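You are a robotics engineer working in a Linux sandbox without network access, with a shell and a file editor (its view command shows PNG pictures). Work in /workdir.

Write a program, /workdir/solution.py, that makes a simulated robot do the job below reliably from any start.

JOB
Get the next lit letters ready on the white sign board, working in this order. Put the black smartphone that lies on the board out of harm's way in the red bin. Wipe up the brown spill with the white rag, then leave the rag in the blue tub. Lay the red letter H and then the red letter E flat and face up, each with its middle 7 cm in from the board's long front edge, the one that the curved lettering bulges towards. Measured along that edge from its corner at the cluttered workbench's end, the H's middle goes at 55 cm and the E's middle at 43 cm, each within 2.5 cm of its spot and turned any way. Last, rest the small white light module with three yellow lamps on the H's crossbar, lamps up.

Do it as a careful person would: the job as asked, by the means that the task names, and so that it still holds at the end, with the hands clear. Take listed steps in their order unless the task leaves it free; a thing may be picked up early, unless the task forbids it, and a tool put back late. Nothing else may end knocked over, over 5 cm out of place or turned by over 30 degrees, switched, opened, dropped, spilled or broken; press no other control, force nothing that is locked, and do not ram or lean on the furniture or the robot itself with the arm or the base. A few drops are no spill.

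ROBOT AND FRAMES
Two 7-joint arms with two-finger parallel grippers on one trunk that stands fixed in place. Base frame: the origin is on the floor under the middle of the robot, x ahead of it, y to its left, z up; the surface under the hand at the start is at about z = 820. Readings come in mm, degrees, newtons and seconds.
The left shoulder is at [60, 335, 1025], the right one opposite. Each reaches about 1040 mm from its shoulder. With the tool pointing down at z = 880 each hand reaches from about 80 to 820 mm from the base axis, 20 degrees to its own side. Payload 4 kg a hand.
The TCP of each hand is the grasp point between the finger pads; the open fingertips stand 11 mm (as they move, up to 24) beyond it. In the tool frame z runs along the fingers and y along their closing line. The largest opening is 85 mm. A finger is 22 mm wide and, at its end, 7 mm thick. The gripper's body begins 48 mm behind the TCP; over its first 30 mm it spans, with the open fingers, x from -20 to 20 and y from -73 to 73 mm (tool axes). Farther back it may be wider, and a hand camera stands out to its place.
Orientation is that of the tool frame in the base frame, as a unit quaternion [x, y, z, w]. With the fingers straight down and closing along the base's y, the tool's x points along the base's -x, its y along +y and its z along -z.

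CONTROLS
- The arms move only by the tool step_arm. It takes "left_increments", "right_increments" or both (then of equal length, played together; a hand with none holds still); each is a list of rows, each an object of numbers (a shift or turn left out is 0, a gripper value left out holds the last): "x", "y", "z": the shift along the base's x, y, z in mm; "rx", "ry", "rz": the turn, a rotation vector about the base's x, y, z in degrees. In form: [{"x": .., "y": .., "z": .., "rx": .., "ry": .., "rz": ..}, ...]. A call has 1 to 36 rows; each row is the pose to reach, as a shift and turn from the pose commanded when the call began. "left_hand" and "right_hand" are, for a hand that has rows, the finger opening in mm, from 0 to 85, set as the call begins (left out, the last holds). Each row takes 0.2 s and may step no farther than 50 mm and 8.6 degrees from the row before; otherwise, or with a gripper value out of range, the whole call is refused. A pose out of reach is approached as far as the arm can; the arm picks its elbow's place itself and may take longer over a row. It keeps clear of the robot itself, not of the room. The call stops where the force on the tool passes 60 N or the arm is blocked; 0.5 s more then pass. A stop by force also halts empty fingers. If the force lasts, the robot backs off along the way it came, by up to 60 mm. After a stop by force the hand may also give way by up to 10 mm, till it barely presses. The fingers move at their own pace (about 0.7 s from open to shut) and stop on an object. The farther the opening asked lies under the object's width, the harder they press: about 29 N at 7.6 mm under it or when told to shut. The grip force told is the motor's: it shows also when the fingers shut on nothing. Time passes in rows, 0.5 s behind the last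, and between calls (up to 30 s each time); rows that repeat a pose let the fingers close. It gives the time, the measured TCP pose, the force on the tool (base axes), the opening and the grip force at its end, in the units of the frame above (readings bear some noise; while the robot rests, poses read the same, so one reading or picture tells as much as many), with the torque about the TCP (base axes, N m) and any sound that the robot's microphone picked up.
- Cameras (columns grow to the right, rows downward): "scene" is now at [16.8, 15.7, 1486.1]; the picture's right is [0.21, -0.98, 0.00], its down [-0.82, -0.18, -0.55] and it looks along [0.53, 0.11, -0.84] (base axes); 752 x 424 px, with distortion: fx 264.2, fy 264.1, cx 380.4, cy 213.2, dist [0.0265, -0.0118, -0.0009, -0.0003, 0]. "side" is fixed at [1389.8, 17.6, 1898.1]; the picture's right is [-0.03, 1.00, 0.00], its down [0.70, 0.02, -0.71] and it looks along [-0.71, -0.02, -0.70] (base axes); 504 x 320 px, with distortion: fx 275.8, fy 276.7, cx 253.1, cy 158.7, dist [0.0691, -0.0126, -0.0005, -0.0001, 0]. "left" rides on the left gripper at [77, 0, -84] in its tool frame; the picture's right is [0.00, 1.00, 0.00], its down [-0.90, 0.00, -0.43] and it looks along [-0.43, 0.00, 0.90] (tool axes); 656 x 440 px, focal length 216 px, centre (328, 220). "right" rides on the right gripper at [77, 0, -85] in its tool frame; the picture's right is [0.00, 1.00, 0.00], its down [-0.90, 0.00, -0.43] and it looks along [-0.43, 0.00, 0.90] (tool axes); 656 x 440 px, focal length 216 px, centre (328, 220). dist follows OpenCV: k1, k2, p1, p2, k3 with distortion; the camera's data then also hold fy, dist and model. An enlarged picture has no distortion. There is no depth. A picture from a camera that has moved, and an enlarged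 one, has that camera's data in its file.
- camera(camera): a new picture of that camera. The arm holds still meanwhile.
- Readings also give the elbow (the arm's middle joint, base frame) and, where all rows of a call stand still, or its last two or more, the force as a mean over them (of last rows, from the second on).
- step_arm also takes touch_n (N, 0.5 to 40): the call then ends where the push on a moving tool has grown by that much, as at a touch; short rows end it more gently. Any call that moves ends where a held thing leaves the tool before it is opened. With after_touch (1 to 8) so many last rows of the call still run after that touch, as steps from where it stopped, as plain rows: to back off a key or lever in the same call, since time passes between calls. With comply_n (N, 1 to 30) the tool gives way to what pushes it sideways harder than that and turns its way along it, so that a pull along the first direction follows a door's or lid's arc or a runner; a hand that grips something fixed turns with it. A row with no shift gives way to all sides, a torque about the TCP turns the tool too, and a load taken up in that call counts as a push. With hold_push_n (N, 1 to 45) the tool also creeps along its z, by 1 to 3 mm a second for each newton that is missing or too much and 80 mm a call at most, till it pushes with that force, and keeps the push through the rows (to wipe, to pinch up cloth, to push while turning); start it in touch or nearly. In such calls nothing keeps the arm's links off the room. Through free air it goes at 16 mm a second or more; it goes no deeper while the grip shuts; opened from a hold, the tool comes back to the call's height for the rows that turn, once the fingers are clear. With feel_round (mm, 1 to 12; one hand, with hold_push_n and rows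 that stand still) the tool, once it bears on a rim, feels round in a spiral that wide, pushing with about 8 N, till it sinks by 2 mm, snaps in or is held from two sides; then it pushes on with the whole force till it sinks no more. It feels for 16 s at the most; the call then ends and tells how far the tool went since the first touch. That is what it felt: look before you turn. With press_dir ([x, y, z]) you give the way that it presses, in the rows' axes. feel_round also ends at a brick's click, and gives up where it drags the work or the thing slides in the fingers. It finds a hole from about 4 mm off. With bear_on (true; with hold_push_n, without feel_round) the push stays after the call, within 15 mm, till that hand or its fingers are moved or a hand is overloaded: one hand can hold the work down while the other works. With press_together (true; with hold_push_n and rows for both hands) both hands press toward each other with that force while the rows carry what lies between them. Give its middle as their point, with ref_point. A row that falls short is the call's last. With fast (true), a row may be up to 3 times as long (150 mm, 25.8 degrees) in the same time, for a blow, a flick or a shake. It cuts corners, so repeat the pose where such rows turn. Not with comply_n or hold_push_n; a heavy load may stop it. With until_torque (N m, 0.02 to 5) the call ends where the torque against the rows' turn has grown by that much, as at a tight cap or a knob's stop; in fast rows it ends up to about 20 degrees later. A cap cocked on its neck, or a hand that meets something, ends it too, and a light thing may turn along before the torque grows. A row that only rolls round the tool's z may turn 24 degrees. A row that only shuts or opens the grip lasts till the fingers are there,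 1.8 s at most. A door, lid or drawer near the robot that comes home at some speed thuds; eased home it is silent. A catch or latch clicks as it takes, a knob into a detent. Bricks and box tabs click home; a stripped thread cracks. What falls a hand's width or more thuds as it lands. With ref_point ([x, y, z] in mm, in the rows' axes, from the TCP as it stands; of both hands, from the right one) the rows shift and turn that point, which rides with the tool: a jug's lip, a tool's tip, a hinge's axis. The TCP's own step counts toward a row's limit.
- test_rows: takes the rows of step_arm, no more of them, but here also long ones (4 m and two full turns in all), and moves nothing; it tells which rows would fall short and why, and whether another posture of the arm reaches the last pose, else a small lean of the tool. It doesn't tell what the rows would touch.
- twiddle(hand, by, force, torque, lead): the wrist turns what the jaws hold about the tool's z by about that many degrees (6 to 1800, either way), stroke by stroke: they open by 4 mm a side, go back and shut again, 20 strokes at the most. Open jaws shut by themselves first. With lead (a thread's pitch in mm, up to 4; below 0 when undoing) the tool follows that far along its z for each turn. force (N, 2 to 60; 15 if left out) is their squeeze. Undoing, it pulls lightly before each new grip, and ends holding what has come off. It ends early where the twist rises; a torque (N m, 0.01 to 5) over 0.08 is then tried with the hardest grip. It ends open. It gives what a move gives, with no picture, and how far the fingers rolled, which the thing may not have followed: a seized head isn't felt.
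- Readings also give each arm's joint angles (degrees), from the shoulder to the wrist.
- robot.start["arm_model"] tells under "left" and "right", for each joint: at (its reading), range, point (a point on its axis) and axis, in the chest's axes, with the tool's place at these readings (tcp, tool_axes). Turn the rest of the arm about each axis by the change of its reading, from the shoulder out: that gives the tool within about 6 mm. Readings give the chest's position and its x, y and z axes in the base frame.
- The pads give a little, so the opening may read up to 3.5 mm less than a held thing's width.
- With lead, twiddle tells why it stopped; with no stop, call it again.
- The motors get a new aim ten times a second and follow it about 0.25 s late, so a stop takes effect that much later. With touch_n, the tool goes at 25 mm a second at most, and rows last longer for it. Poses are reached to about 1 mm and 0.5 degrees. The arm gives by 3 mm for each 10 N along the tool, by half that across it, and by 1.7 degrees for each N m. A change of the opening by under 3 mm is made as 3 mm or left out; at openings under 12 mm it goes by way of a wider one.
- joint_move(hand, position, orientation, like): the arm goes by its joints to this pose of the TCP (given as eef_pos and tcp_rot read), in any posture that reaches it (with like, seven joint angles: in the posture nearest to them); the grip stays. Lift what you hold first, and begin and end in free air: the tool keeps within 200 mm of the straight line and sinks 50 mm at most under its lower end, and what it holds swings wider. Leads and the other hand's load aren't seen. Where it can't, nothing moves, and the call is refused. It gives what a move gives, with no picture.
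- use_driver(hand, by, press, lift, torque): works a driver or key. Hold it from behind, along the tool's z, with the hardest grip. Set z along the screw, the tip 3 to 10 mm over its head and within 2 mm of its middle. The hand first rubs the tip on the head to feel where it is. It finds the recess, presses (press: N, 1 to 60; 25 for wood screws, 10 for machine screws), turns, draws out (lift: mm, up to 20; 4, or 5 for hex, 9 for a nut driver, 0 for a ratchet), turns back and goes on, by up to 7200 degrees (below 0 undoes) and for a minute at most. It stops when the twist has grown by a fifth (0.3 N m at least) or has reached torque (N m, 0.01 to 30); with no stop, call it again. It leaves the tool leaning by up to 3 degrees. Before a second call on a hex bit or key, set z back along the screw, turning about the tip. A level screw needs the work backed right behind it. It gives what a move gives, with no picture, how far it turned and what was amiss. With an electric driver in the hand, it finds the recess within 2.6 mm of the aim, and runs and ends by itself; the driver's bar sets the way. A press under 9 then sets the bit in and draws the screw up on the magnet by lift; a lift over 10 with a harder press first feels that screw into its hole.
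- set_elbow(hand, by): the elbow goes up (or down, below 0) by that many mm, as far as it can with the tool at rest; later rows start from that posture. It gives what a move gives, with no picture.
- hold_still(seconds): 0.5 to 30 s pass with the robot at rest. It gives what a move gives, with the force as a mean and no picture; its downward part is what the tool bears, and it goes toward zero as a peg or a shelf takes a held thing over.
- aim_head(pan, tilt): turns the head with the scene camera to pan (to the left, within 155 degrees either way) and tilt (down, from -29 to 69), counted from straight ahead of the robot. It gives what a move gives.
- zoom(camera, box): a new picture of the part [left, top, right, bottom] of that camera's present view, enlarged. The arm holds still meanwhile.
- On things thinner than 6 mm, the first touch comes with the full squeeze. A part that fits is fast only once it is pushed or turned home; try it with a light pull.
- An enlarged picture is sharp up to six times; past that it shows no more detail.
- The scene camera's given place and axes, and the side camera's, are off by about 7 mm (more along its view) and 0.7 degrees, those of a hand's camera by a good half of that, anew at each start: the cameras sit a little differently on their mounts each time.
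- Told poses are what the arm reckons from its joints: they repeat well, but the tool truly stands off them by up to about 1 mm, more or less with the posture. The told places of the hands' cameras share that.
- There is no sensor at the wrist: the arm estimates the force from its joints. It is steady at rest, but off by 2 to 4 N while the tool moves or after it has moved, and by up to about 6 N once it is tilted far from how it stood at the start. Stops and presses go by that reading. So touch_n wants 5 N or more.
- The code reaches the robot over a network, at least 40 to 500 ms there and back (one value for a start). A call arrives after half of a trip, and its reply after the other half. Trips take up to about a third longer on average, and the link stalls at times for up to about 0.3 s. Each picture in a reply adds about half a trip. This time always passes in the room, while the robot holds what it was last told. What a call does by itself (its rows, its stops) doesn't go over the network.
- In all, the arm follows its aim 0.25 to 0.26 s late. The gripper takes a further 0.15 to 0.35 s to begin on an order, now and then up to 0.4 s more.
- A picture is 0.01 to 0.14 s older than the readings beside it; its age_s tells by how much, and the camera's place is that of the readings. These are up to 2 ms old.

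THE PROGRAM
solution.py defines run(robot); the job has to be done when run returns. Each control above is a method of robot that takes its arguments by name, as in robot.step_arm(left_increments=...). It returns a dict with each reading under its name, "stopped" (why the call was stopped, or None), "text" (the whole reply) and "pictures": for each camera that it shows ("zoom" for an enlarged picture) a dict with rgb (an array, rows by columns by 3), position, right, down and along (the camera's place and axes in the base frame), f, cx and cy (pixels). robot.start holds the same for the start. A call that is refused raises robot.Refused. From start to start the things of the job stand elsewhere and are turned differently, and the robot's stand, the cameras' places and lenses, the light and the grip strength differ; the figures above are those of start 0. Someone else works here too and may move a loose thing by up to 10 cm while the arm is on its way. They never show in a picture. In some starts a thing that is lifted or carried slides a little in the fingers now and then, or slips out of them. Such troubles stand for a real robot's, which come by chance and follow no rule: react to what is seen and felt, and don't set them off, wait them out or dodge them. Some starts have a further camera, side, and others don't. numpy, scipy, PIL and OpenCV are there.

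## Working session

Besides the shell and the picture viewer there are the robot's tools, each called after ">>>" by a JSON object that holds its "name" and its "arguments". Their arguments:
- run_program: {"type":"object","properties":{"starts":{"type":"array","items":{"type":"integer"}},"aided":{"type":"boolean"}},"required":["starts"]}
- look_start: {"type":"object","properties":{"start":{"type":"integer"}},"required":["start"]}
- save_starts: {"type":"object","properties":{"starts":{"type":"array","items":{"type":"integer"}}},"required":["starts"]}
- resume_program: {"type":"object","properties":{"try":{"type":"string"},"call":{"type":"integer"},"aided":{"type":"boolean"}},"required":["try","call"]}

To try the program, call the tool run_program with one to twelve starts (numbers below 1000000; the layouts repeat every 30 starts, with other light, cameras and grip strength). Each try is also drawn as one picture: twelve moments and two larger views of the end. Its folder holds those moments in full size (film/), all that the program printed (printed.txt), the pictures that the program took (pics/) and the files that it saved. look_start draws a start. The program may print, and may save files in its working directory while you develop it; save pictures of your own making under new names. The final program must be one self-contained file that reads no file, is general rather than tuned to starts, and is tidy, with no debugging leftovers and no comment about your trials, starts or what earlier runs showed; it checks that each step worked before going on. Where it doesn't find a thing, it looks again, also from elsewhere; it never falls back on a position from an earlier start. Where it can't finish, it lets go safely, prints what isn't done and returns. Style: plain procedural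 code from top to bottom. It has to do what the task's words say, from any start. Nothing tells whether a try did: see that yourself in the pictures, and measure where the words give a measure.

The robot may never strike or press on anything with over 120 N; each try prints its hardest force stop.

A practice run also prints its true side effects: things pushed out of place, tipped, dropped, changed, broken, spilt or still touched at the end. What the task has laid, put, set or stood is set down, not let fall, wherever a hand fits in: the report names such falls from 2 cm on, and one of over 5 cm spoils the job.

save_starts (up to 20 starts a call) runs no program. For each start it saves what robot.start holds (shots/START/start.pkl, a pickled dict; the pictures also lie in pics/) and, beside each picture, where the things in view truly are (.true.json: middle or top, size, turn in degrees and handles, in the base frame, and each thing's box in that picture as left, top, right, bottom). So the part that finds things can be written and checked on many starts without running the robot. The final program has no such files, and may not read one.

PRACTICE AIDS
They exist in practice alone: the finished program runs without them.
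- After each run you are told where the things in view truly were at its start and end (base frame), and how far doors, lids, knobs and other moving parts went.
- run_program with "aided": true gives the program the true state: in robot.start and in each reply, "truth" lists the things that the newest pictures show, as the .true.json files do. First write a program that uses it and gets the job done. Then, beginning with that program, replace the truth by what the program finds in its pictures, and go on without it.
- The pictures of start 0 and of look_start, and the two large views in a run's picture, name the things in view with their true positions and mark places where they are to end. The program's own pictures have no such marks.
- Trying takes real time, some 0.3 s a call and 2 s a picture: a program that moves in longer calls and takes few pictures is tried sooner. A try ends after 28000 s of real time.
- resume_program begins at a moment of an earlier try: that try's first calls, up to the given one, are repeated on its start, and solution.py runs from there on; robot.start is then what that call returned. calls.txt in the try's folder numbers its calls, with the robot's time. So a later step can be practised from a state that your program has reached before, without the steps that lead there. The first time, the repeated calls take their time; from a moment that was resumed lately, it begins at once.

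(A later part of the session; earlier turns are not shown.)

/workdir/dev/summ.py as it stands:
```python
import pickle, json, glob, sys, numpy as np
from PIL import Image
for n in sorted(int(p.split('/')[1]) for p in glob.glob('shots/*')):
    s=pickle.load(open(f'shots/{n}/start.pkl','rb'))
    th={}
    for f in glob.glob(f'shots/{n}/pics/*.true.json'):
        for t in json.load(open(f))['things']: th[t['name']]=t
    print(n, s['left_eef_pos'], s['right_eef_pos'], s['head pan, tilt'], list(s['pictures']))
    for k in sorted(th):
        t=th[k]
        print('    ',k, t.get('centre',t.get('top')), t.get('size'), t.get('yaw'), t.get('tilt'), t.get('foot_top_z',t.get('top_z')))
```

View /workdir/dev/m1.png

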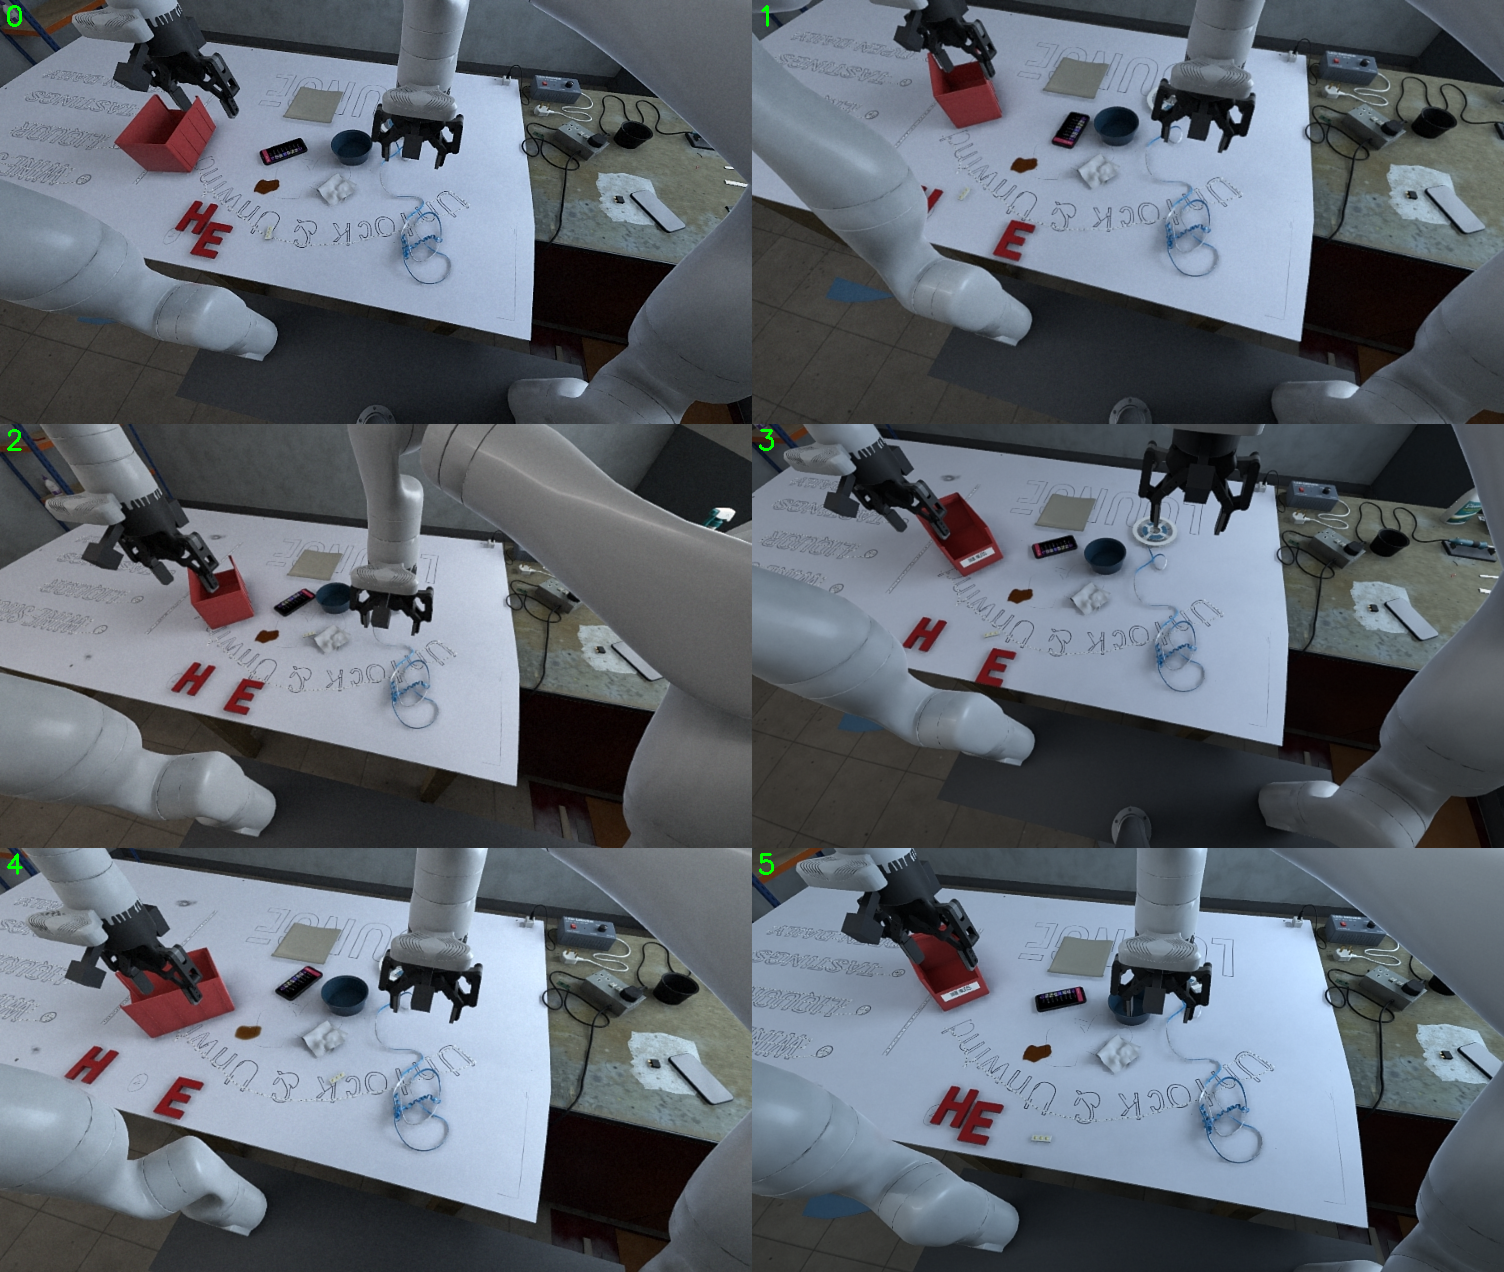

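View /workdir/dev/m2.png

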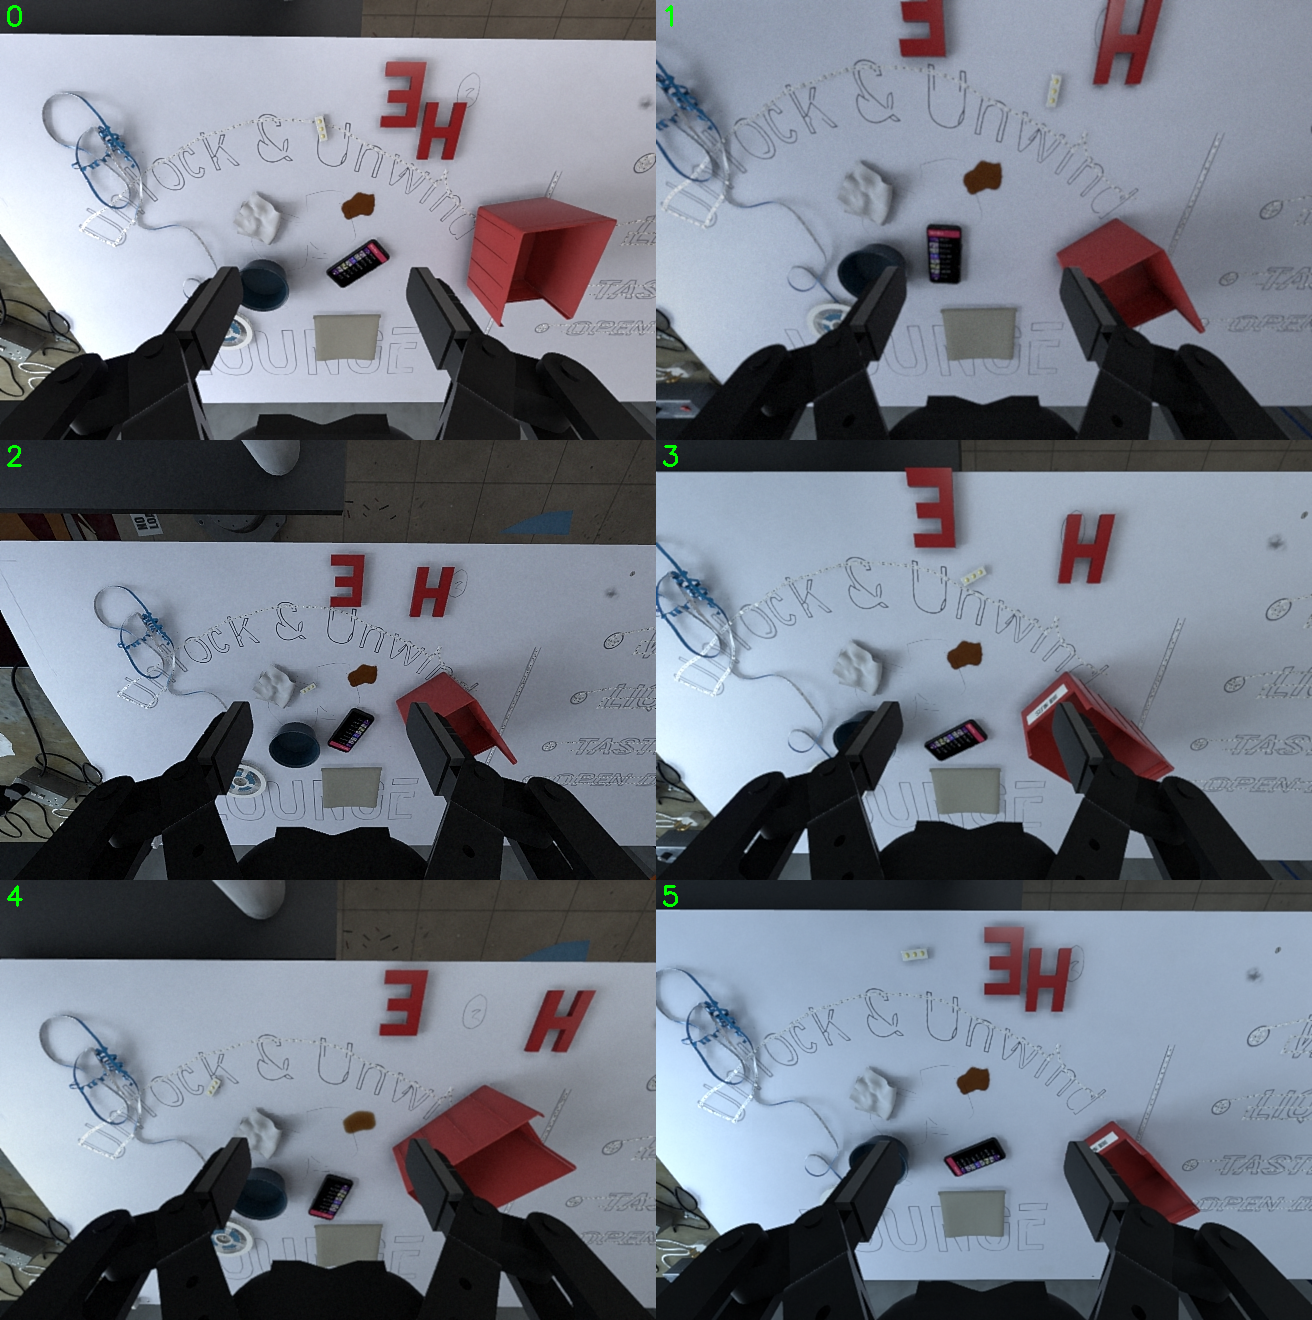

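>>> {"name": "save_starts", "arguments": {"starts": [20,21,22,23,24,25,26,27,28,29]}}

```text
shots/20: start.pkl, pics/000_scene.true.json, pics/000_right.true.json, pics/000_left.true.json, pics/000_side.true.json
shots/21: start.pkl, pics/000_scene.true.json, pics/000_right.true.json, pics/000_left.true.json, pics/000_side.true.json
shots/22: start.pkl, pics/000_scene.true.json, pics/000_right.true.json, pics/000_left.true.json, pics/000_side.true.json
shots/23: start.pkl, pics/000_scene.true.json, pics/000_right.true.json, pics/000_left.true.json, pics/000_side.true.json
shots/24: start.pkl, pics/000_scene.true.json, pics/000_right.true.json, pics/000_left.true.json, pics/000_side.true.json
shots/25: start.pkl, pics/000_scene.true.json, pics/000_right.true.json, pics/000_left.true.json, pics/000_side.true.json
shots/26: start.pkl, pics/000_scene.true.json, pics/000_right.true.json, pics/000_left.true.json, pics/000_side.true.json
shots/27: start.pkl, pics/000_scene.true.json, pics/000_right.true.json, pics/000_left.true.json, pics/000_side.true.json
shots/28: start.pkl, pics/000_scene.true.json, pics/000_right.true.json, pics/000_left.true.json, pics/000_side.true.json
shots/29: start.pkl, pics/000_scene.true.json, pics/000_right.true.json, pics/000_left.true.json, pics/000_side.true.json
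```

```bash
cd /workdir; python3 dev/summ.py | grep -v -e liner -e strip | sed -n '181,400p'; cat > dev/geo.py <<'E'
import numpy as np, cv2, pickle, json, glob
def project(p, P):
    d=np.asarray(P,float)-np.asarray(p['position'])
    z=d@np.asarray(p['along']); z=np.where(z>1,z,np.nan)
    x=d@np.asarray(p['right'])/z; y=d@np.asarray(p['down'])/z
    if 'dist' in p:
        k1,k2,p1,p2,k3=p['dist']; r=x*x+y*y
        r=np.where(r<4,r,np.nan)
        g=1+k1*r+k2*r*r+k3*r**3
        x,y=x*g+2*p1*x*y+p2*(r+2*x*x), y*g+p1*(r+2*y*y)+2*p2*x*y
    return np.stack([p['cx']+p['f']*x,p['cy']+p.get('fy',p['f'])*y],-1)
def top(p,z,x0,x1,y0,y1,res):
    xs=np.arange(x1,x0,-res); ys=np.arange(y1,y0,-res)
    X,Y=np.meshgrid(xs,ys,indexing='ij')
    uv=np.nan_to_num(project(p,np.stack([X,Y,np.full_like(X,z,dtype=float)],-1)),nan=-10).astype(np.float32)
    return cv2.remap(p['rgb'],uv[...,0],uv[...,1],cv2.INTER_CUBIC)
def load(n): return pickle.load(open(f'/workdir/shots/{n}/start.pkl','rb'))
def truth(n):
    th={}
    for f in glob.glob(f'/workdir/shots/{n}/pics/*.true.json'):
        for t in json.load(open(f))['things']: th[t['name']]=t
    return th
def loadpic(path):
    p=json.load(open(path.replace('.png','.json')))
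    p={k:(np.array(v) if isinstance(v,list) else v) for k,v in p.items()}
    p['rgb']=cv2.imread(path)[:,:,::-1].copy(); return p
E
cd dev; python3 -c "
from geo import *
s=load(0)
ims=[]
for c in ['scene','left','right','side']:
    im=top(s['pictures'][c],820,100,1100,-400,1100,2.0)[:,:,::-1].copy()
    for x in range(100,1100,100):
        for y in range(-400,1100,100): cv2.circle(im,(int((1100-y)/2),int((1100-x)/2)),1,(0,255,0),-1)
    cv2.circle(im,(int((1100+310)/2),int((1100-180)/2)),4,(0,0,255),1)
    ims.append(im)
cv2.imwrite('m1.png',np.vstack([np.hstack(ims[:2]),np.hstack(ims[2:])]))
"
```

```text
20 [299.0, 453.7, 1184.8] [370.2, 66.9, 1135.6] [14.5, 56.4] ['scene', 'right', 'left', 'side']
     black smartphone [596.0, 499.0, 825.0] [74.0, 154.0, 10.0] 105.0 0 [820.0, 829.0]
     blue plastic tub [643.0, 348.0, 843.0] [140.0, 136.0, 47.0] 4.0 0 [820.0, 867.0]
     light module [328.0, 497.0, 823.0] [44.0, 15.0, 5.0] 148.0 2 [820.0, 826.0]
     parts bin [650.0, 681.0, 882.0] [150.0, 235.0, 125.0] -77.0 0 [820.0, 945.0]
     red letter e [192.0, 556.0, 825.0] [65.0, 100.0, 10.0] -90.0 0 [820.0, 830.0]
     red letter h [244.0, 705.0, 825.0] [70.0, 100.0, 10.0] -90.0 0 [820.0, 830.0]
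     sign board [540.0, 300.0, 820.0] [1200.0, 780.0] -90.0 None None
     white rag [455.0, 248.0, 827.0] None None None 846.0
21 [351.3, 414.5, 1204.6] [374.6, 35.7, 1136.9] [7.9, 57.4] ['scene', 'right', 'left', 'side']
     black smartphone [704.0, 307.0, 825.0] [74.0, 154.0, 10.0] 124.0 0 [820.0, 829.0]
     blue plastic tub [670.0, 140.0, 843.0] [140.0, 136.0, 47.0] -90.0 0 [820.0, 867.0]
     light module [493.0, 284.0, 822.0] [44.0, 15.0, 5.0] -54.0 0 [820.0, 825.0]
     parts bin [818.0, 665.0, 883.0] [150.0, 235.0, 125.0] 147.0 0 [820.0, 946.0]
     red letter e [253.0, 393.0, 825.0] [65.0, 100.0, 10.0] -90.0 0 [820.0, 830.0]
     red letter h [295.0, 607.0, 825.0] [70.0, 100.0, 10.0] -90.0 0 [820.0, 830.0]
     sign board [590.0, 200.0, 820.0] [1200.0, 780.0] -90.0 None None
     white rag [505.0, 148.0, 827.0] None None None 846.0
22 [315.0, 335.4, 1208.9] [375.8, 17.8, 1234.4] [13.6, 48.9] ['scene', 'right', 'left', 'side']
     black smartphone [714.0, 441.0, 825.0] [74.0, 154.0, 10.0] 108.0 0 [820.0, 829.0]
     blue plastic tub [702.0, 256.0, 843.0] [140.0, 136.0, 47.0] 82.0 0 [820.0, 867.0]
     light module [461.0, 394.0, 822.0] [44.0, 15.0, 5.0] -27.0 0 [820.0, 825.0]
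     parts bin [902.0, 791.0, 883.0] [150.0, 235.0, 125.0] 140.0 0 [820.0, 947.0]
     red letter e [272.0, 473.0, 825.0] [65.0, 100.0, 10.0] -90.0 0 [820.0, 830.0]
     red letter h [310.0, 711.0, 825.0] [70.0, 100.0, 10.0] -90.0 0 [820.0, 830.0]
     sign board [640.0, 300.0, 820.0] [1200.0, 780.0] -90.0 None None
     white rag [555.0, 248.0, 827.0] None None None 846.0
23 [261.9, 378.1, 1234.6] [370.6, 63.5, 1136.1] [9.6, 54.9] ['scene', 'right', 'left', 'side']
     black smartphone [623.0, 398.0, 825.0] [74.0, 154.0, 10.0] 89.0 0 [820.0, 829.0]
     blue plastic tub [698.0, 209.0, 843.0] [140.0, 136.0, 47.0] -156.0 0 [820.0, 867.0]
     light module [368.0, 471.0, 823.0] [44.0, 15.0, 5.0] 40.0 3 [820.0, 826.0]
     parts bin [769.0, 659.0, 883.0] [150.0, 235.0, 125.0] -46.0 1 [820.0, 946.0]
     red letter e [265.0, 454.0, 825.0] [65.0, 100.0, 10.0] -90.0 0 [820.0, 830.0]
     red letter h [283.0, 577.0, 825.0] [70.0, 100.0, 10.0] -90.0 0 [820.0, 830.0]
     sign board [590.0, 200.0, 820.0] [1200.0, 780.0] -90.0 None None
     white rag [505.0, 148.0, 827.0] None None None 846.0
24 [315.3, 334.7, 1203.6] [369.6, 71.7, 1136.0] [15.5, 59.6] ['scene', 'right', 'left', 'side']
     black smartphone [623.0, 483.0, 825.0] [74.0, 154.0, 10.0] -86.0 0 [820.0, 829.0]
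     blue plastic tub [670.0, 240.0, 843.0] [140.0, 136.0, 47.0] -90.0 0 [820.0, 867.0]
     light module [385.0, 309.0, 822.0] [44.0, 15.0, 5.0] -82.0 0 [820.0, 825.0]
     parts bin [498.0, 727.0, 884.0] [150.0, 235.0, 125.0] 90.0 0 [821.0, 946.0]
     red letter e [229.0, 383.0, 825.0] [65.0, 100.0, 10.0] -90.0 0 [820.0, 830.0]
     red letter h [259.0, 541.0, 825.0] [70.0, 100.0, 10.0] -90.0 0 [820.0, 830.0]
     sign board [590.0, 300.0, 820.0] [1200.0, 780.0] -90.0 None None
     white rag [505.0, 248.0, 827.0] None None None 846.0
25 [300.2, 347.3, 1226.8] [370.1, 67.7, 1136.3] [14.9, 56.2] ['scene', 'right', 'left', 'side']
     black smartphone [685.0, 390.0, 825.0] [74.0, 154.0, 10.0] 88.0 0 [820.0, 829.0]
     blue plastic tub [670.0, 240.0, 843.0] [140.0, 136.0, 47.0] -90.0 0 [820.0, 867.0]
     light module [295.0, 579.0, 822.0] [44.0, 15.0, 5.0] 114.0 0 [820.0, 825.0]
     parts bin [777.0, 665.0, 882.0] [150.0, 235.0, 125.0] 86.0 0 [820.0, 945.0]
     red letter e [261.0, 511.0, 825.0] [65.0, 100.0, 10.0] -90.0 0 [820.0, 830.0]
     red letter h [282.0, 744.0, 825.0] [70.0, 100.0, 10.0] -90.0 0 [820.0, 830.0]
     sign board [590.0, 300.0, 820.0] [1200.0, 780.0] -90.0 None None
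     white rag [505.0, 248.0, 827.0] None None None 846.0
26 [364.2, 532.9, 1166.7] [455.8, 60.7, 1136.6] [15.0, 56.0] ['scene', 'right', 'left', 'side']
     black smartphone [695.0, 494.0, 825.0] [74.0, 154.0, 10.0] 26.0 0 [820.0, 829.0]
     blue plastic tub [670.0, 240.0, 843.0] [140.0, 136.0, 47.0] -90.0 0 [820.0, 867.0]
     light module [292.0, 370.0, 823.0] [44.0, 15.0, 5.0] -94.0 5 [820.0, 826.0]
     parts bin [594.0, 785.0, 883.0] [150.0, 235.0, 125.0] -145.0 0 [820.0, 947.0]
     red letter e [258.0, 509.0, 825.0] [65.0, 100.0, 10.0] -90.0 0 [820.0, 830.0]
     red letter h [316.0, 620.0, 825.0] [70.0, 100.0, 10.0] -90.0 0 [820.0, 830.0]
     sign board [590.0, 300.0, 820.0] [1200.0, 780.0] -90.0 None None
     white rag [505.0, 248.0, 827.0] None None None 846.0
27 [378.4, 530.2, 1136.0] [375.8, 13.0, 1136.1] [11.4, 50.3] ['scene', 'right', 'left', 'side']
     black smartphone [658.0, 430.0, 825.0] [74.0, 154.0, 10.0] -146.0 0 [820.0, 829.0]
     blue plastic tub [677.0, 200.0, 843.0] [140.0, 136.0, 47.0] 134.0 0 [820.0, 867.0]
     light module [335.0, 256.0, 822.0] [44.0, 15.0, 5.0] 47.0 0 [820.0, 825.0]
     parts bin [689.0, 723.0, 883.0] [150.0, 235.0, 125.0] -163.0 0 [820.0, 947.0]
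     red letter e [238.0, 455.0, 825.0] [65.0, 100.0, 10.0] -90.0 0 [820.0, 830.0]
     red letter h [291.0, 579.0, 825.0] [70.0, 100.0, 10.0] -90.0 0 [820.0, 830.0]
     sign board [590.0, 200.0, 820.0] [1200.0, 780.0] -90.0 None None
     white rag [505.0, 148.0, 827.0] None None None 846.0
28 [370.4, 505.7, 1135.9] [375.8, 14.5, 1176.1] [15.3, 53.3] ['scene', 'right', 'left', 'side']
     black smartphone [719.0, 445.0, 825.0] [74.0, 154.0, 10.0] -166.0 0 [820.0, 829.0]
     blue plastic tub [720.0, 240.0, 843.0] [140.0, 136.0, 47.0] -90.0 0 [820.0, 867.0]
     light module [460.0, 207.0, 822.0] [44.0, 15.0, 5.0] -61.0 0 [820.0, 825.0]
     parts bin [657.0, 718.0, 883.0] [150.0, 235.0, 125.0] 48.0 0 [820.0, 946.0]
     red letter e [311.0, 383.0, 826.0] [65.0, 100.0, 10.0] -90.0 1 [820.0, 831.0]
     red letter h [347.0, 563.0, 825.0] [70.0, 100.0, 10.0] -90.0 0 [820.0, 830.0]
     sign board [640.0, 300.0, 820.0] [1200.0, 780.0] -90.0 None None
     white rag [555.0, 248.0, 827.0] None None None 846.0
29 [355.8, 410.7, 1203.2] [375.9, 10.0, 1178.6] [10.0, 55.6] ['scene', 'right', 'left', 'side']
     black smartphone [642.0, 509.0, 825.0] [74.0, 154.0, 10.0] 84.0 0 [820.0, 829.0]
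     blue plastic tub [670.0, 290.0, 843.0] [140.0, 136.0, 47.0] -90.0 0 [820.0, 867.0]
     light module [218.0, 407.0, 822.0] [44.0, 15.0, 5.0] -134.0 0 [820.0, 825.0]
     parts bin [671.0, 876.0, 883.0] [150.0, 235.0, 125.0] 173.0 0 [820.0, 947.0]
     red letter e [221.0, 512.0, 825.0] [65.0, 100.0, 10.0] -90.0 0 [820.0, 830.0]
     red letter h [263.0, 620.0, 825.0] [70.0, 100.0, 10.0] -90.0 0 [820.0, 830.0]
     sign board [590.0, 350.0, 820.0] [1200.0, 780.0] -90.0 None None
     white rag [505.0, 298.0, 827.0] None None None 846.0
```

View /workdir/dev/m1.png

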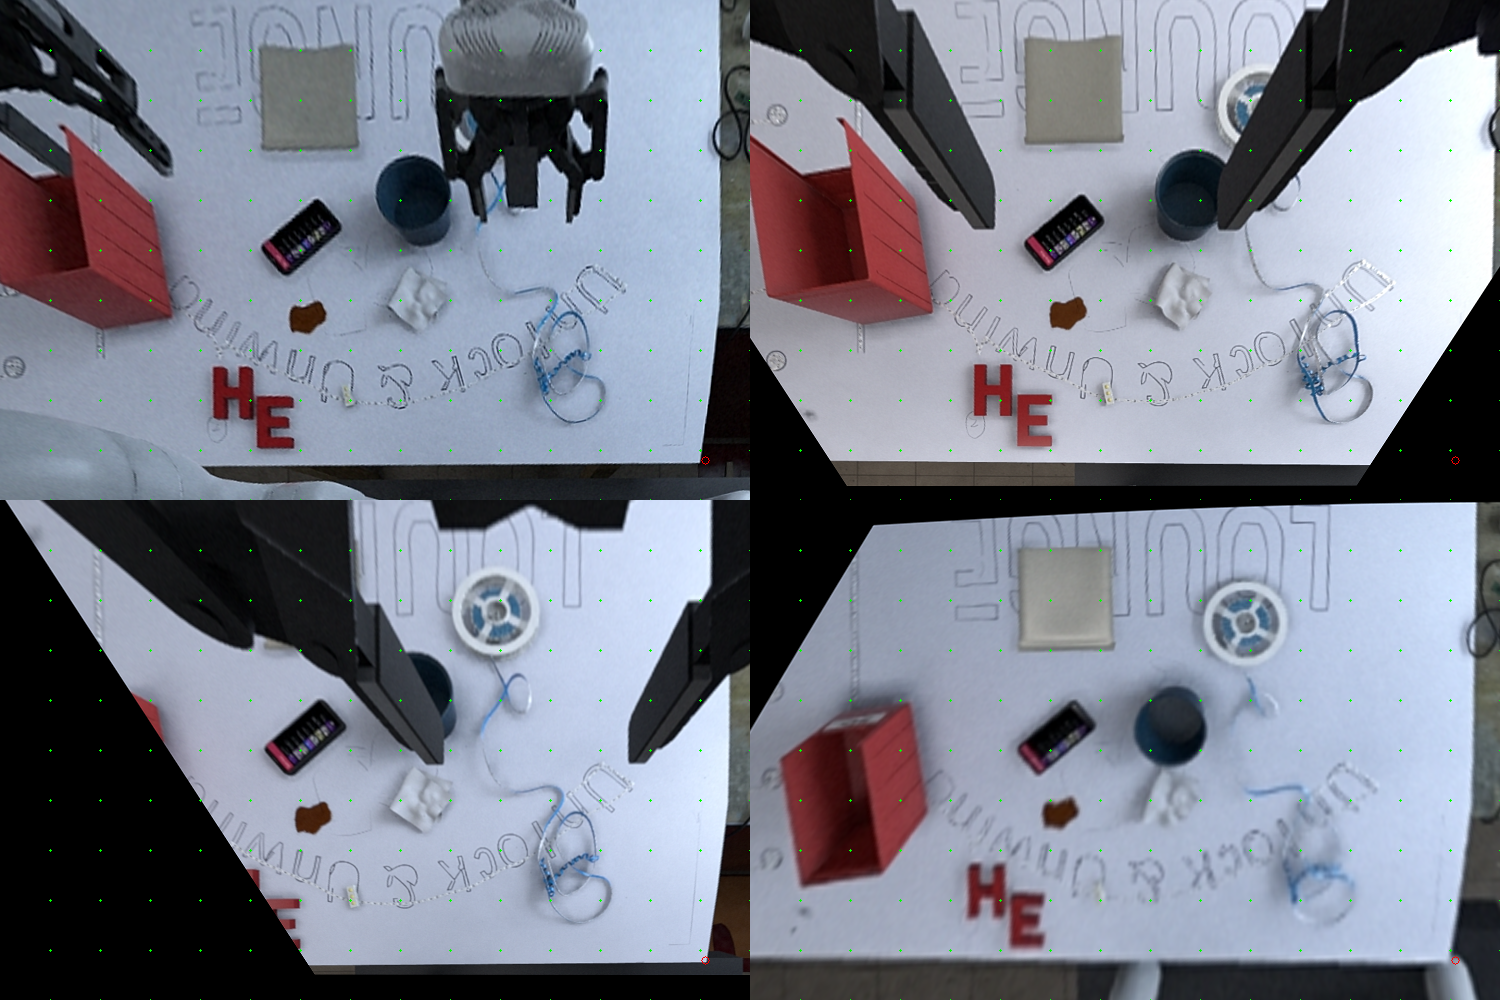

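```bash
cd /workdir; cat > dev/base.py <<'E'
import numpy as np, cv2, pickle, time
from scipy.spatial.transform import Rotation as Rot
S={}
def keep(r):
    S['r']=r
    return r
def pose(h='left'):
    r=S['r']; return np.array(r[h+'_eef_pos'],float), Rot.from_quat(r[h+'_tcp_rot'])
def down(yaw):
    # yaw: direction of the tool's x (camera side)
    c,s=np.cos(np.radians(yaw)),np.sin(np.radians(yaw))
    return Rot.from_matrix(np.array([[c,s,0],[s,-c,0],[0,0,-1]]).T)
def move(robot,p,R=None,h='left',step=40,turn=8,hand=None,rv=None,**kw):
    p0,R0=S.get(h) or pose(h)
    R=R0 if R is None else R
    d=np.array(p,float)-p0
    if rv is None: rv=(R*R0.inv()).as_rotvec(degrees=True)
    rv=np.array(rv,float)
    n=int(max(1,np.ceil(np.linalg.norm(d)/step),np.ceil(np.linalg.norm(rv)/turn)))
    done=0
    while done<n:
        m=min(36,n-done)
        rows=[dict(zip(['x','y','z','rx','ry','rz'],[float(v) for v in np.r_[d,rv]*(i+1)/n])) for i in range(m)]
        a={h+'_increments':rows}
        if hand is not None: a[h+'_hand']=hand
        r=keep(robot.step_arm(**a,**kw)); done+=m
        if r['stopped']: break
    S[h]=(np.array(p,float),R) if not r['stopped'] else None
    return r
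def tr(robot):
    th={}
    for t in robot.start['truth']: th[t['name']]=t
    return th
E
cat dev/base.py > solution.py; cat >> solution.py <<'E'
def run(robot):
    keep(robot.start)
    print(type(robot.start['truth']), robot.start['truth'])
    th=tr(robot)
    r=move(robot,[330,-330,1150],h='right'); print(r['text'], r.keys(), r.get('pictures',{}).keys())
    r=move(robot,[400,420,1100]); print(r['text'])
    r=robot.test_rows(left_increments=[{'rz':30},{'rz':90}]); print(r)
    r=robot.test_rows(left_increments=[{'rz':-30},{'rz':-90}]); print(r)
    r=robot.test_rows(left_increments=[{'x':200},{'x':450}]); print(r)
    for name,z in [('red letter h',900),('light module',880),('white rag',920),('black smartphone',920),('blue plastic tub',940)]:
        c=th[name]['centre']
        r=move(robot,[c[0]+10,c[1],z]); print(name,r['text'])
        r=robot.camera(camera='left')
        r=robot.zoom(camera='left',box=[228,100,428,300]); print({k:v for k,v in r['pictures']['zoom'].items() if k!='rgb'}, r['pictures']['zoom']['rgb'].shape)
    c=th['parts bin']['centre']
    move(robot,[600,400,1050])
    r=move(robot,[c[0]+70,c[1],1050]); print(r['text'])
    r=robot.camera(camera='left')
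    r=robot.camera(camera='scene')
    r=move(robot,[c[0]-30,c[1]-200,1000]); print(r['text'])
    r=robot.camera(camera='left')
    move(robot,[400,500,1000])
    for op in [85,70,50,30,15,0]:
        move(robot,[430,560,855],hand=op,step=40)
        r=move(robot,[430,560,855],hand=op); r=move(robot,[430,560,855],hand=op)
        r=move(robot,[430,560,820],step=2,touch_n=6); print(op,r['text'])
        r=keep(robot.hold_still(seconds=0.5)); print(r['left_eef_pos'],r['left_contact_force'],r['left_opening'])
        if op in (85,30):
            robot.zoom(camera='scene',box=[120,100,300,250])
    move(robot,[430,560,1000])
E
```

```text
(no output)
```

>>> {"name": "run_program", "arguments": {"starts": [0], "aided": true}}

```text
start 0: the program ran to its end; ended at 91 s after 60 calls; force stops 0; side effects: none; picture: runs/003_start0/film.png
truly, at the start (base frame, mm): black smartphone middle [625.0, 476.0, 825.0], turned 41.0 degrees; parts bin middle [569.0, 820.0, 884.0], turned 100.0 degrees; white rag middle [505.0, 248.0, 827.0], its own corners [[437.0, 243.0, 822.0], [458.0, 218.0, 821.0], [540.0, 191.0, 821.0], [508.0, 189.0, 827.0]], 52% lying open; blue plastic tub middle [670.0, 240.0, 843.0], turned -90.0 degrees; red letter h middle [319.0, 612.0, 825.0], turned -90.0 degrees; sign board top [590.0, 300.0, 820.0], turned -90.0 degrees; red letter e middle [261.0, 530.0, 825.0], turned -90.0 degrees; light module middle [314.0, 389.0, 824.0], turned -167.0 degrees; curled blue liner scrap middle [355.0, -19.0, 834.0], its own corners [[388.0, -92.0, 837.0], [385.0, 11.0, 829.0], [389.0, 13.0, 827.0], [388.0, -87.0, 837.0]], 66% lying open; blue backing liner middle [485.0, 10.0, 829.0], its own corners [[412.0, 21.0, 826.0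], [830.0, 146.0, 823.0], [830.0, 146.0, 829.0], [411.0, 17.0, 822.0]], 99% lying open; self-adhesive light strip middle [484.0, 10.0, 829.0], its own corners [[452.0, 5.0, 821.0], [831.0, 145.0, 823.0], [831.0, 145.0, 829.0], [451.0, 0.0, 821.0]], 98% lying open
truly, at the end (base frame, mm): black smartphone middle [625.0, 476.0, 825.0], turned 41.0 degrees; parts bin middle [569.0, 820.0, 884.0], turned 100.0 degrees; white rag middle [505.0, 248.0, 827.0], its own corners [[437.0, 243.0, 822.0], [458.0, 218.0, 821.0], [540.0, 191.0, 821.0], [508.0, 189.0, 827.0]], 52% lying open; blue plastic tub middle [670.0, 240.0, 843.0], turned -90.0 degrees; red letter h middle [319.0, 612.0, 825.0], turned -90.0 degrees; sign board top [590.0, 300.0, 820.0], turned -90.0 degrees; red letter e middle [261.0, 530.0, 825.0], turned -90.0 degrees; light module middle [314.0, 389.0, 824.0], turned -167.0 degrees; curled blue liner scrap middle [355.0, -19.0, 834.0], its own corners [[388.0, -92.0, 837.0], [385.0, 11.0, 829.0], [389.0, 13.0, 827.0], [388.0, -87.0, 837.0]], 66% lying open
truly, parts that move: black smartphone side button slides from 0 (shut) to 1 (open) mm: -0 at the start, -0 to -0 on the way, -0 at the end
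 0.0
right_joint angles: [30.0, -7.4, 25.3, 93.7, 3.5, 93.1, 175.4]
right_elbow: [18.1, -360.9, 1442.1]
left joints allow a turn about the tool's z of: [360.0, -90.0]
chest position: [-0.1, 0.2, 1024.8]
chest axes: [[1.0, 0.0, 0.0], [0.0, 1.0, 0.0], [0.0, 0.0, 1.0]]
head pan, tilt: [12.2, 56.9]
stopped in row 9 (left hand): the force on the tool changed by as much as was asked; the commanded pose now lies on the row's line, as far along as the tool got
[429.4, 560.1, 843.8] [-1.0, -0.7, 0.7] 30.4
15 clock: 79.8
left_eef_pos: [430.0, 560.3, 844.4]
left_tcp_rot: [-0.001, 1.0, 0.0, -0.001]
left_contact_force: [-2.1, -0.4, 0.4]
left_torque: [0.09, -0.13, 0.03]
left_opening: 15.2
left_grasp_force: 0.2
left_joint angles: [-7.9, 34.9, 35.7, 106.1, -26.7, 47.7, -123.0]
left_elbow: [299.9, 369.9, 1368.0]
right_eef_pos: [329.9, -330.2, 1149.7]
right_tcp_rot: [-0.002, 1.0, -0.003, -0.001]
right_contact_force: [0.9, -0.6, -0.1]
right_torque: [0.05, 0.19, -0.05]
right_opening: 85.2
right_grasp_force: 0.0
right_joint angles: [30.0, -7.4, 25.3, 93.7, 3.5, 93.1, 175.4]
right_elbow: [18.1, -360.9, 1442.1]
left joints allow a turn about the tool's z of: [360.0, -90.0]
chest position: [-0.1, 0.2, 1024.8]
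chest axes: [[1.0, 0.0, 0.0], [0.0, 1.0, 0.0], [0.0, 0.0, 1.0]]
head pan, tilt: [12.2, 56.9]
stopped in row 8 (left hand): the force on the tool changed by as much as was asked; the commanded pose now lies on the row's line, as far along as the tool got
[430.2, 560.3, 844.4] [-1.9, -0.4, 0.1] 15.2
0 clock: 87.4
left_eef_pos: [430.0, 559.9, 844.0]
left_tcp_rot: [-0.001, 1.0, 0.0, 0.0]
left_contact_force: [-0.2, -0.3, 0.4]
left_torque: [-0.05, 0.0, 0.03]
left_opening: 0.0
left_grasp_force: 21.3
left_joint angles: [-7.8, 34.9, 35.7, 106.2, -26.9, 47.6, -122.9]
left_elbow: [300.8, 369.9, 1368.0]
right_eef_pos: [329.9, -330.3, 1149.7]
right_tcp_rot: [-0.002, 1.0, -0.003, -0.001]
right_contact_force: [1.1, -0.6, -0.4]
right_torque: [0.04, 0.21, -0.05]
right_opening: 85.2
right_grasp_force: 0.1
right_joint angles: [30.0, -7.4, 25.3, 93.7, 3.5, 93.1, 175.4]
right_elbow: [18.1, -360.9, 1442.1]
left joints allow a turn about the tool's z of: [360.0, -90.0]
chest position: [-0.1, 0.2, 1024.8]
chest axes: [[1.0, 0.0, 0.0], [0.0, 1.0, 0.0], [0.0, 0.0, 1.0]]
head pan, tilt: [12.2, 56.9]
stopped in row 8 (left hand): the force on the tool changed by as much as was asked; the commanded pose now lies on the row's line, as far along as the tool got
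[429.9, 560.0, 844.0] [-0.1, -0.3, 0.0] 0.0
```

```bash
cd /workdir; ls runs/003_start0 runs/003_start0/*/; cat runs/003_start0/calls.txt | cut -c1-150 | head -70; grep -v -e '^right_' -e '^chest' -e '^head' runs/003_start0/printed.txt | cut -c1-900 | head -60 | tail -57; grep -E '^\[4' runs/003_start0/printed.txt
```

```text
runs/003_start0:
calls.txt
film
film.png
pics
printed.txt
solution.py

runs/003_start0/film/:
00_0s.png
01_5s.png
02_16s.png
03_24s.png
04_31s.png
05_37s.png
06_50s.png
07_56s.png
08_69s.png
09_75s.png
10_87s.png
11_91s.png

runs/003_start0/pics/:
000_left.json
000_left.png
000_right.json
000_right.png
000_scene.json
000_scene.png
000_side.json
000_side.png
008_left.json
008_left.png
009_zoom.json
009_zoom.png
012_left.json
012_left.png
013_zoom.json
013_zoom.png
015_left.json
015_left.png
016_zoom.json
016_zoom.png
019_left.json
019_left.png
020_zoom.json
020_zoom.png
023_left.json
023_left.png
024_zoom.json
024_zoom.png
028_left.json
028_left.png
029_scene.json
029_scene.png
031_left.json
031_left.png
040_zoom.json
040_zoom.png
060_zoom.json
060_zoom.png
1 2.6 s step_arm
2 4.1 s step_arm
3 4.5 s test_rows
4 5.0 s test_rows
5 5.3 s test_rows
6 8.0 s step_arm
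7 8.3 s camera
8 8.9 s zoom
9 11.2 s step_arm
10 11.5 s camera
11 12.1 s zoom
12 15.3 s step_arm
13 15.8 s camera
14 16.4 s zoom
15 19.6 s step_arm
16 20.0 s camera
17 20.6 s zoom
18 23.8 s step_arm
19 24.2 s camera
20 24.9 s zoom
21 27.9 s step_arm
22 30.5 s step_arm
23 30.9 s camera
24 31.5 s camera
25 34.6 s step_arm
26 35.0 s camera
27 37.3 s step_arm
28 39.0 s step_arm
29 40.0 s step_arm
30 41.1 s step_arm
31 45.0 s step_arm
32 46.4 s hold_still
33 46.8 s zoom
34 49.0 s step_arm
35 50.0 s step_arm
36 51.1 s step_arm
37 54.6 s step_arm
38 56.0 s hold_still
39 57.5 s step_arm
40 58.7 s step_arm
41 59.7 s step_arm
42 62.9 s step_arm
43 64.2 s hold_still
44 65.8 s step_arm
45 67.7 s step_arm
46 68.8 s step_arm
47 71.4 s step_arm
48 72.9 s hold_still
49 73.3 s zoom
50 75.0 s step_arm
51 76.1 s step_arm
52 77.3 s step_arm
53 79.8 s step_arm
54 81.2 s hold_still
55 82.8 s step_arm
56 83.9 s step_arm
57 85.0 s step_arm
58 87.4 s step_arm
59 88.8 s hold_still
60 90.5 s step_arm
left_tcp_rot: [-0.001, 1.0, 0.0, 0.0]
left_contact_force: [-0.1, -0.2, -0.6]
left_torque: [0.03, 0.08, -0.05]
left_opening: 85.2
left_grasp_force: 0.1
left_joint angles: [-2.4, 0.7, 10.4, 80.1, -0.2, 99.2, -167.3]
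left_elbow: [66.0, 335.8, 1446.0]
right joints allow a turn about the tool's z of: [350.0, 0.0]
clock: 4.1
left_eef_pos: [399.5, 420.4, 1099.2]
left_tcp_rot: [-0.001, 1.0, -0.001, -0.001]
left_contact_force: [-0.7, 1.0, 0.2]
left_torque: [-0.12, -0.12, 0.07]
left_opening: 85.2
left_grasp_force: 0.1
left_joint angles: [-4.5, 5.2, 11.9, 91.3, -1.1, 83.8, -163.6]
left_elbow: [99.0, 339.0, 1444.0]
left joints allow a turn about the tool's z of: [340.0, -10.0]
{'stopped': None, 'text': 'left hand would fall short: row 2 (row 2: joint 6, 7 at its end (1 is at the shoulder); short by 1.0 mm and 14.0 degrees; another posture of the arm reaches the last pose)', 'left hand would fall short': 'row 2 (row 2: joint 6, 7 at its end (1 is at the shoulder); short by 1.0 mm and 14.0 degrees; another posture of the arm reaches the last pose)', 'truth': [{'name': 'black smartphone', 'centre': [625.0, 476.0, 825.0], 'size': [74.0, 154.0, 10.0], 'yaw': 41.0, 'tilt': 0, 'foot_top_z': [820.0, 829.0]}, {'name': 'parts bin', 'centre': [569.0, 820.0, 884.0], 'size': [150.0, 235.0, 125.0], 'yaw': 100.0, 'tilt': 0, 'foot_top_z': [821.0, 946.0], 'handles': [[682.0, 839.0, 886.0]]}, {'name': 'white rag', 'centre': [505.0, 248.0, 827.0], 'corners': [[568.0, 267.0, 822.0], [479.0, 304.0, 840.0], [437.0, 243.0, 822.0], [540.0, 191.0, 821.0]], 'top_z': 846.0, 'own_corners
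{'stopped': None, 'text': 'every row is in reach', 'every row is in reach': '', 'truth': [{'name': 'black smartphone', 'centre': [625.0, 476.0, 825.0], 'size': [74.0, 154.0, 10.0], 'yaw': 41.0, 'tilt': 0, 'foot_top_z': [820.0, 829.0]}, {'name': 'parts bin', 'centre': [569.0, 820.0, 884.0], 'size': [150.0, 235.0, 125.0], 'yaw': 100.0, 'tilt': 0, 'foot_top_z': [821.0, 946.0], 'handles': [[682.0, 839.0, 886.0]]}, {'name': 'white rag', 'centre': [505.0, 248.0, 827.0], 'corners': [[568.0, 267.0, 822.0], [479.0, 304.0, 840.0], [437.0, 243.0, 822.0], [540.0, 191.0, 821.0]], 'top_z': 846.0, 'own_corners': [[437.0, 243.0, 822.0], [458.0, 218.0, 821.0], [540.0, 191.0, 821.0], [508.0, 189.0, 827.0]], 'lies_open': 0.52}, {'name': 'blue plastic tub', 'centre': [670.0, 240.0, 843.0], 'size': [140.0, 136.0, 47.0], 'yaw': -90.0, 'tilt': 0, 'foot_top_z': [820.0, 867.0]}, {'name': 'red letter h', 'centre'
{'stopped': None, 'text': 'left hand would fall short: row 2 (row 2: joint 6 at its end (1 is at the shoulder); short by 171.0 mm and 0.0 degrees; no clear posture reaches the last pose from here)', 'left hand would fall short': 'row 2 (row 2: joint 6 at its end (1 is at the shoulder); short by 171.0 mm and 0.0 degrees; no clear posture reaches the last pose from here)', 'truth': [{'name': 'black smartphone', 'centre': [625.0, 476.0, 825.0], 'size': [74.0, 154.0, 10.0], 'yaw': 41.0, 'tilt': 0, 'foot_top_z': [820.0, 829.0]}, {'name': 'parts bin', 'centre': [569.0, 820.0, 884.0], 'size': [150.0, 235.0, 125.0], 'yaw': 100.0, 'tilt': 0, 'foot_top_z': [821.0, 946.0], 'handles': [[682.0, 839.0, 886.0]]}, {'name': 'white rag', 'centre': [505.0, 248.0, 827.0], 'corners': [[568.0, 267.0, 822.0], [479.0, 304.0, 840.0], [437.0, 243.0, 822.0], [540.0, 191.0, 821.0]], 'top_z': 846.0, 'own_corners': [
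red letter h clock: 8.0
left_eef_pos: [328.3, 612.3, 899.2]
left_tcp_rot: [-0.001, 1.0, -0.001, 0.0]
left_contact_force: [-0.8, -0.6, -1.0]
left_torque: [0.1, -0.15, 0.02]
left_opening: 85.2
left_grasp_force: 0.0
left_joint angles: [-30.2, 22.0, 21.9, 110.5, -10.6, 49.5, -122.6]
left_elbow: [195.0, 414.8, 1414.0]
left joints allow a turn about the tool's z of: [360.0, -110.0]
{'position': array([253. , 612.5, 984. ]), 'right': array([-8.e-04,  1.e+00,  8.e-04]), 'down': array([9.028e-01, 4.000e-04, 4.301e-01]), 'along': array([ 0.4301,  0.0011, -0.9028]), 'f': 475.1, 'cx': 328.0, 'cy': 264.0, 'age_s': 0.125} (440, 656, 3)
light module clock: 11.2
left_eef_pos: [323.7, 388.4, 879.4]
left_tcp_rot: [-0.001, 1.0, 0.002, 0.001]
left_contact_force: [-0.1, 0.0, 0.1]
left_torque: [0.0, -0.05, 0.0]
left_opening: 85.2
left_grasp_force: 0.0
left_joint angles: [2.8, 10.6, 17.8, 132.3, -5.0, 37.6, -161.5]
left_elbow: [140.0, 332.2, 1437.9]
left joints allow a turn about the tool's z of: [360.0, -100.0]
{'position': array([248.1, 389.6, 964.1]), 'right': array([-1.e-03,  1.e+00,  6.e-04]), 'down': array([9.027e-01, 7.000e-04, 4.303e-01]), 'along': array([ 4.303e-01,  9.000e-04, -9.027e-01]), 'f': 475.1, 'cx': 328.0, 'cy': 264.0, 'age_s': 0.126} (440, 656, 3)
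white rag clock: 15.3
left_eef_pos: [514.7, 249.0, 920.0]
left_tcp_rot: [-0.001, 1.0, 0.0, 0.0]
left_contact_force: [-0.2, -0.1, -0.1]
left_torque: [0.02, -0.12, -0.03]
left_opening: 85.2
left_grasp_force: 0.1
left_joint angles: [33.5, 30.4, 35.6, 95.4, -19.8, 60.5, -171.9]
left_elbow: [244.0, 216.1, 1386.0]
left joints allow a turn about the tool's z of: [360.0, -40.0]
{'position': array([ 438.9,  249.3, 1004.3]), 'right': array([-7.e-04,  1.e+00,  4.e-04]), 'down': array([9.027e-01, 5.000e-04, 4.303e-01]), 'along': array([ 4.303e-01,  7.000e-04, -9.027e-01]), 'f': 475.1, 'cx': 328.0, 'cy': 264.0, 'age_s': 0.132} (440, 656, 3)
black smartphone clock: 19.6
left_eef_pos: [635.3, 475.7, 919.9]
left_tcp_rot: [-0.001, 1.0, 0.0, 0.0]
[415.5, 402.2, 831.0] [-1.7, 0.7, 0.4] 85.2
[430.0, 559.4, 836.4] [-1.4, 0.6, 0.9] 70.4
[430.5, 560.6, 841.2] [-0.6, 0.3, -0.8] 50.4
[429.4, 560.1, 843.8] [-1.0, -0.7, 0.7] 30.4
[430.2, 560.3, 844.4] [-1.9, -0.4, 0.1] 15.2
[429.9, 560.0, 844.0] [-0.1, -0.3, 0.0] 0.0
```

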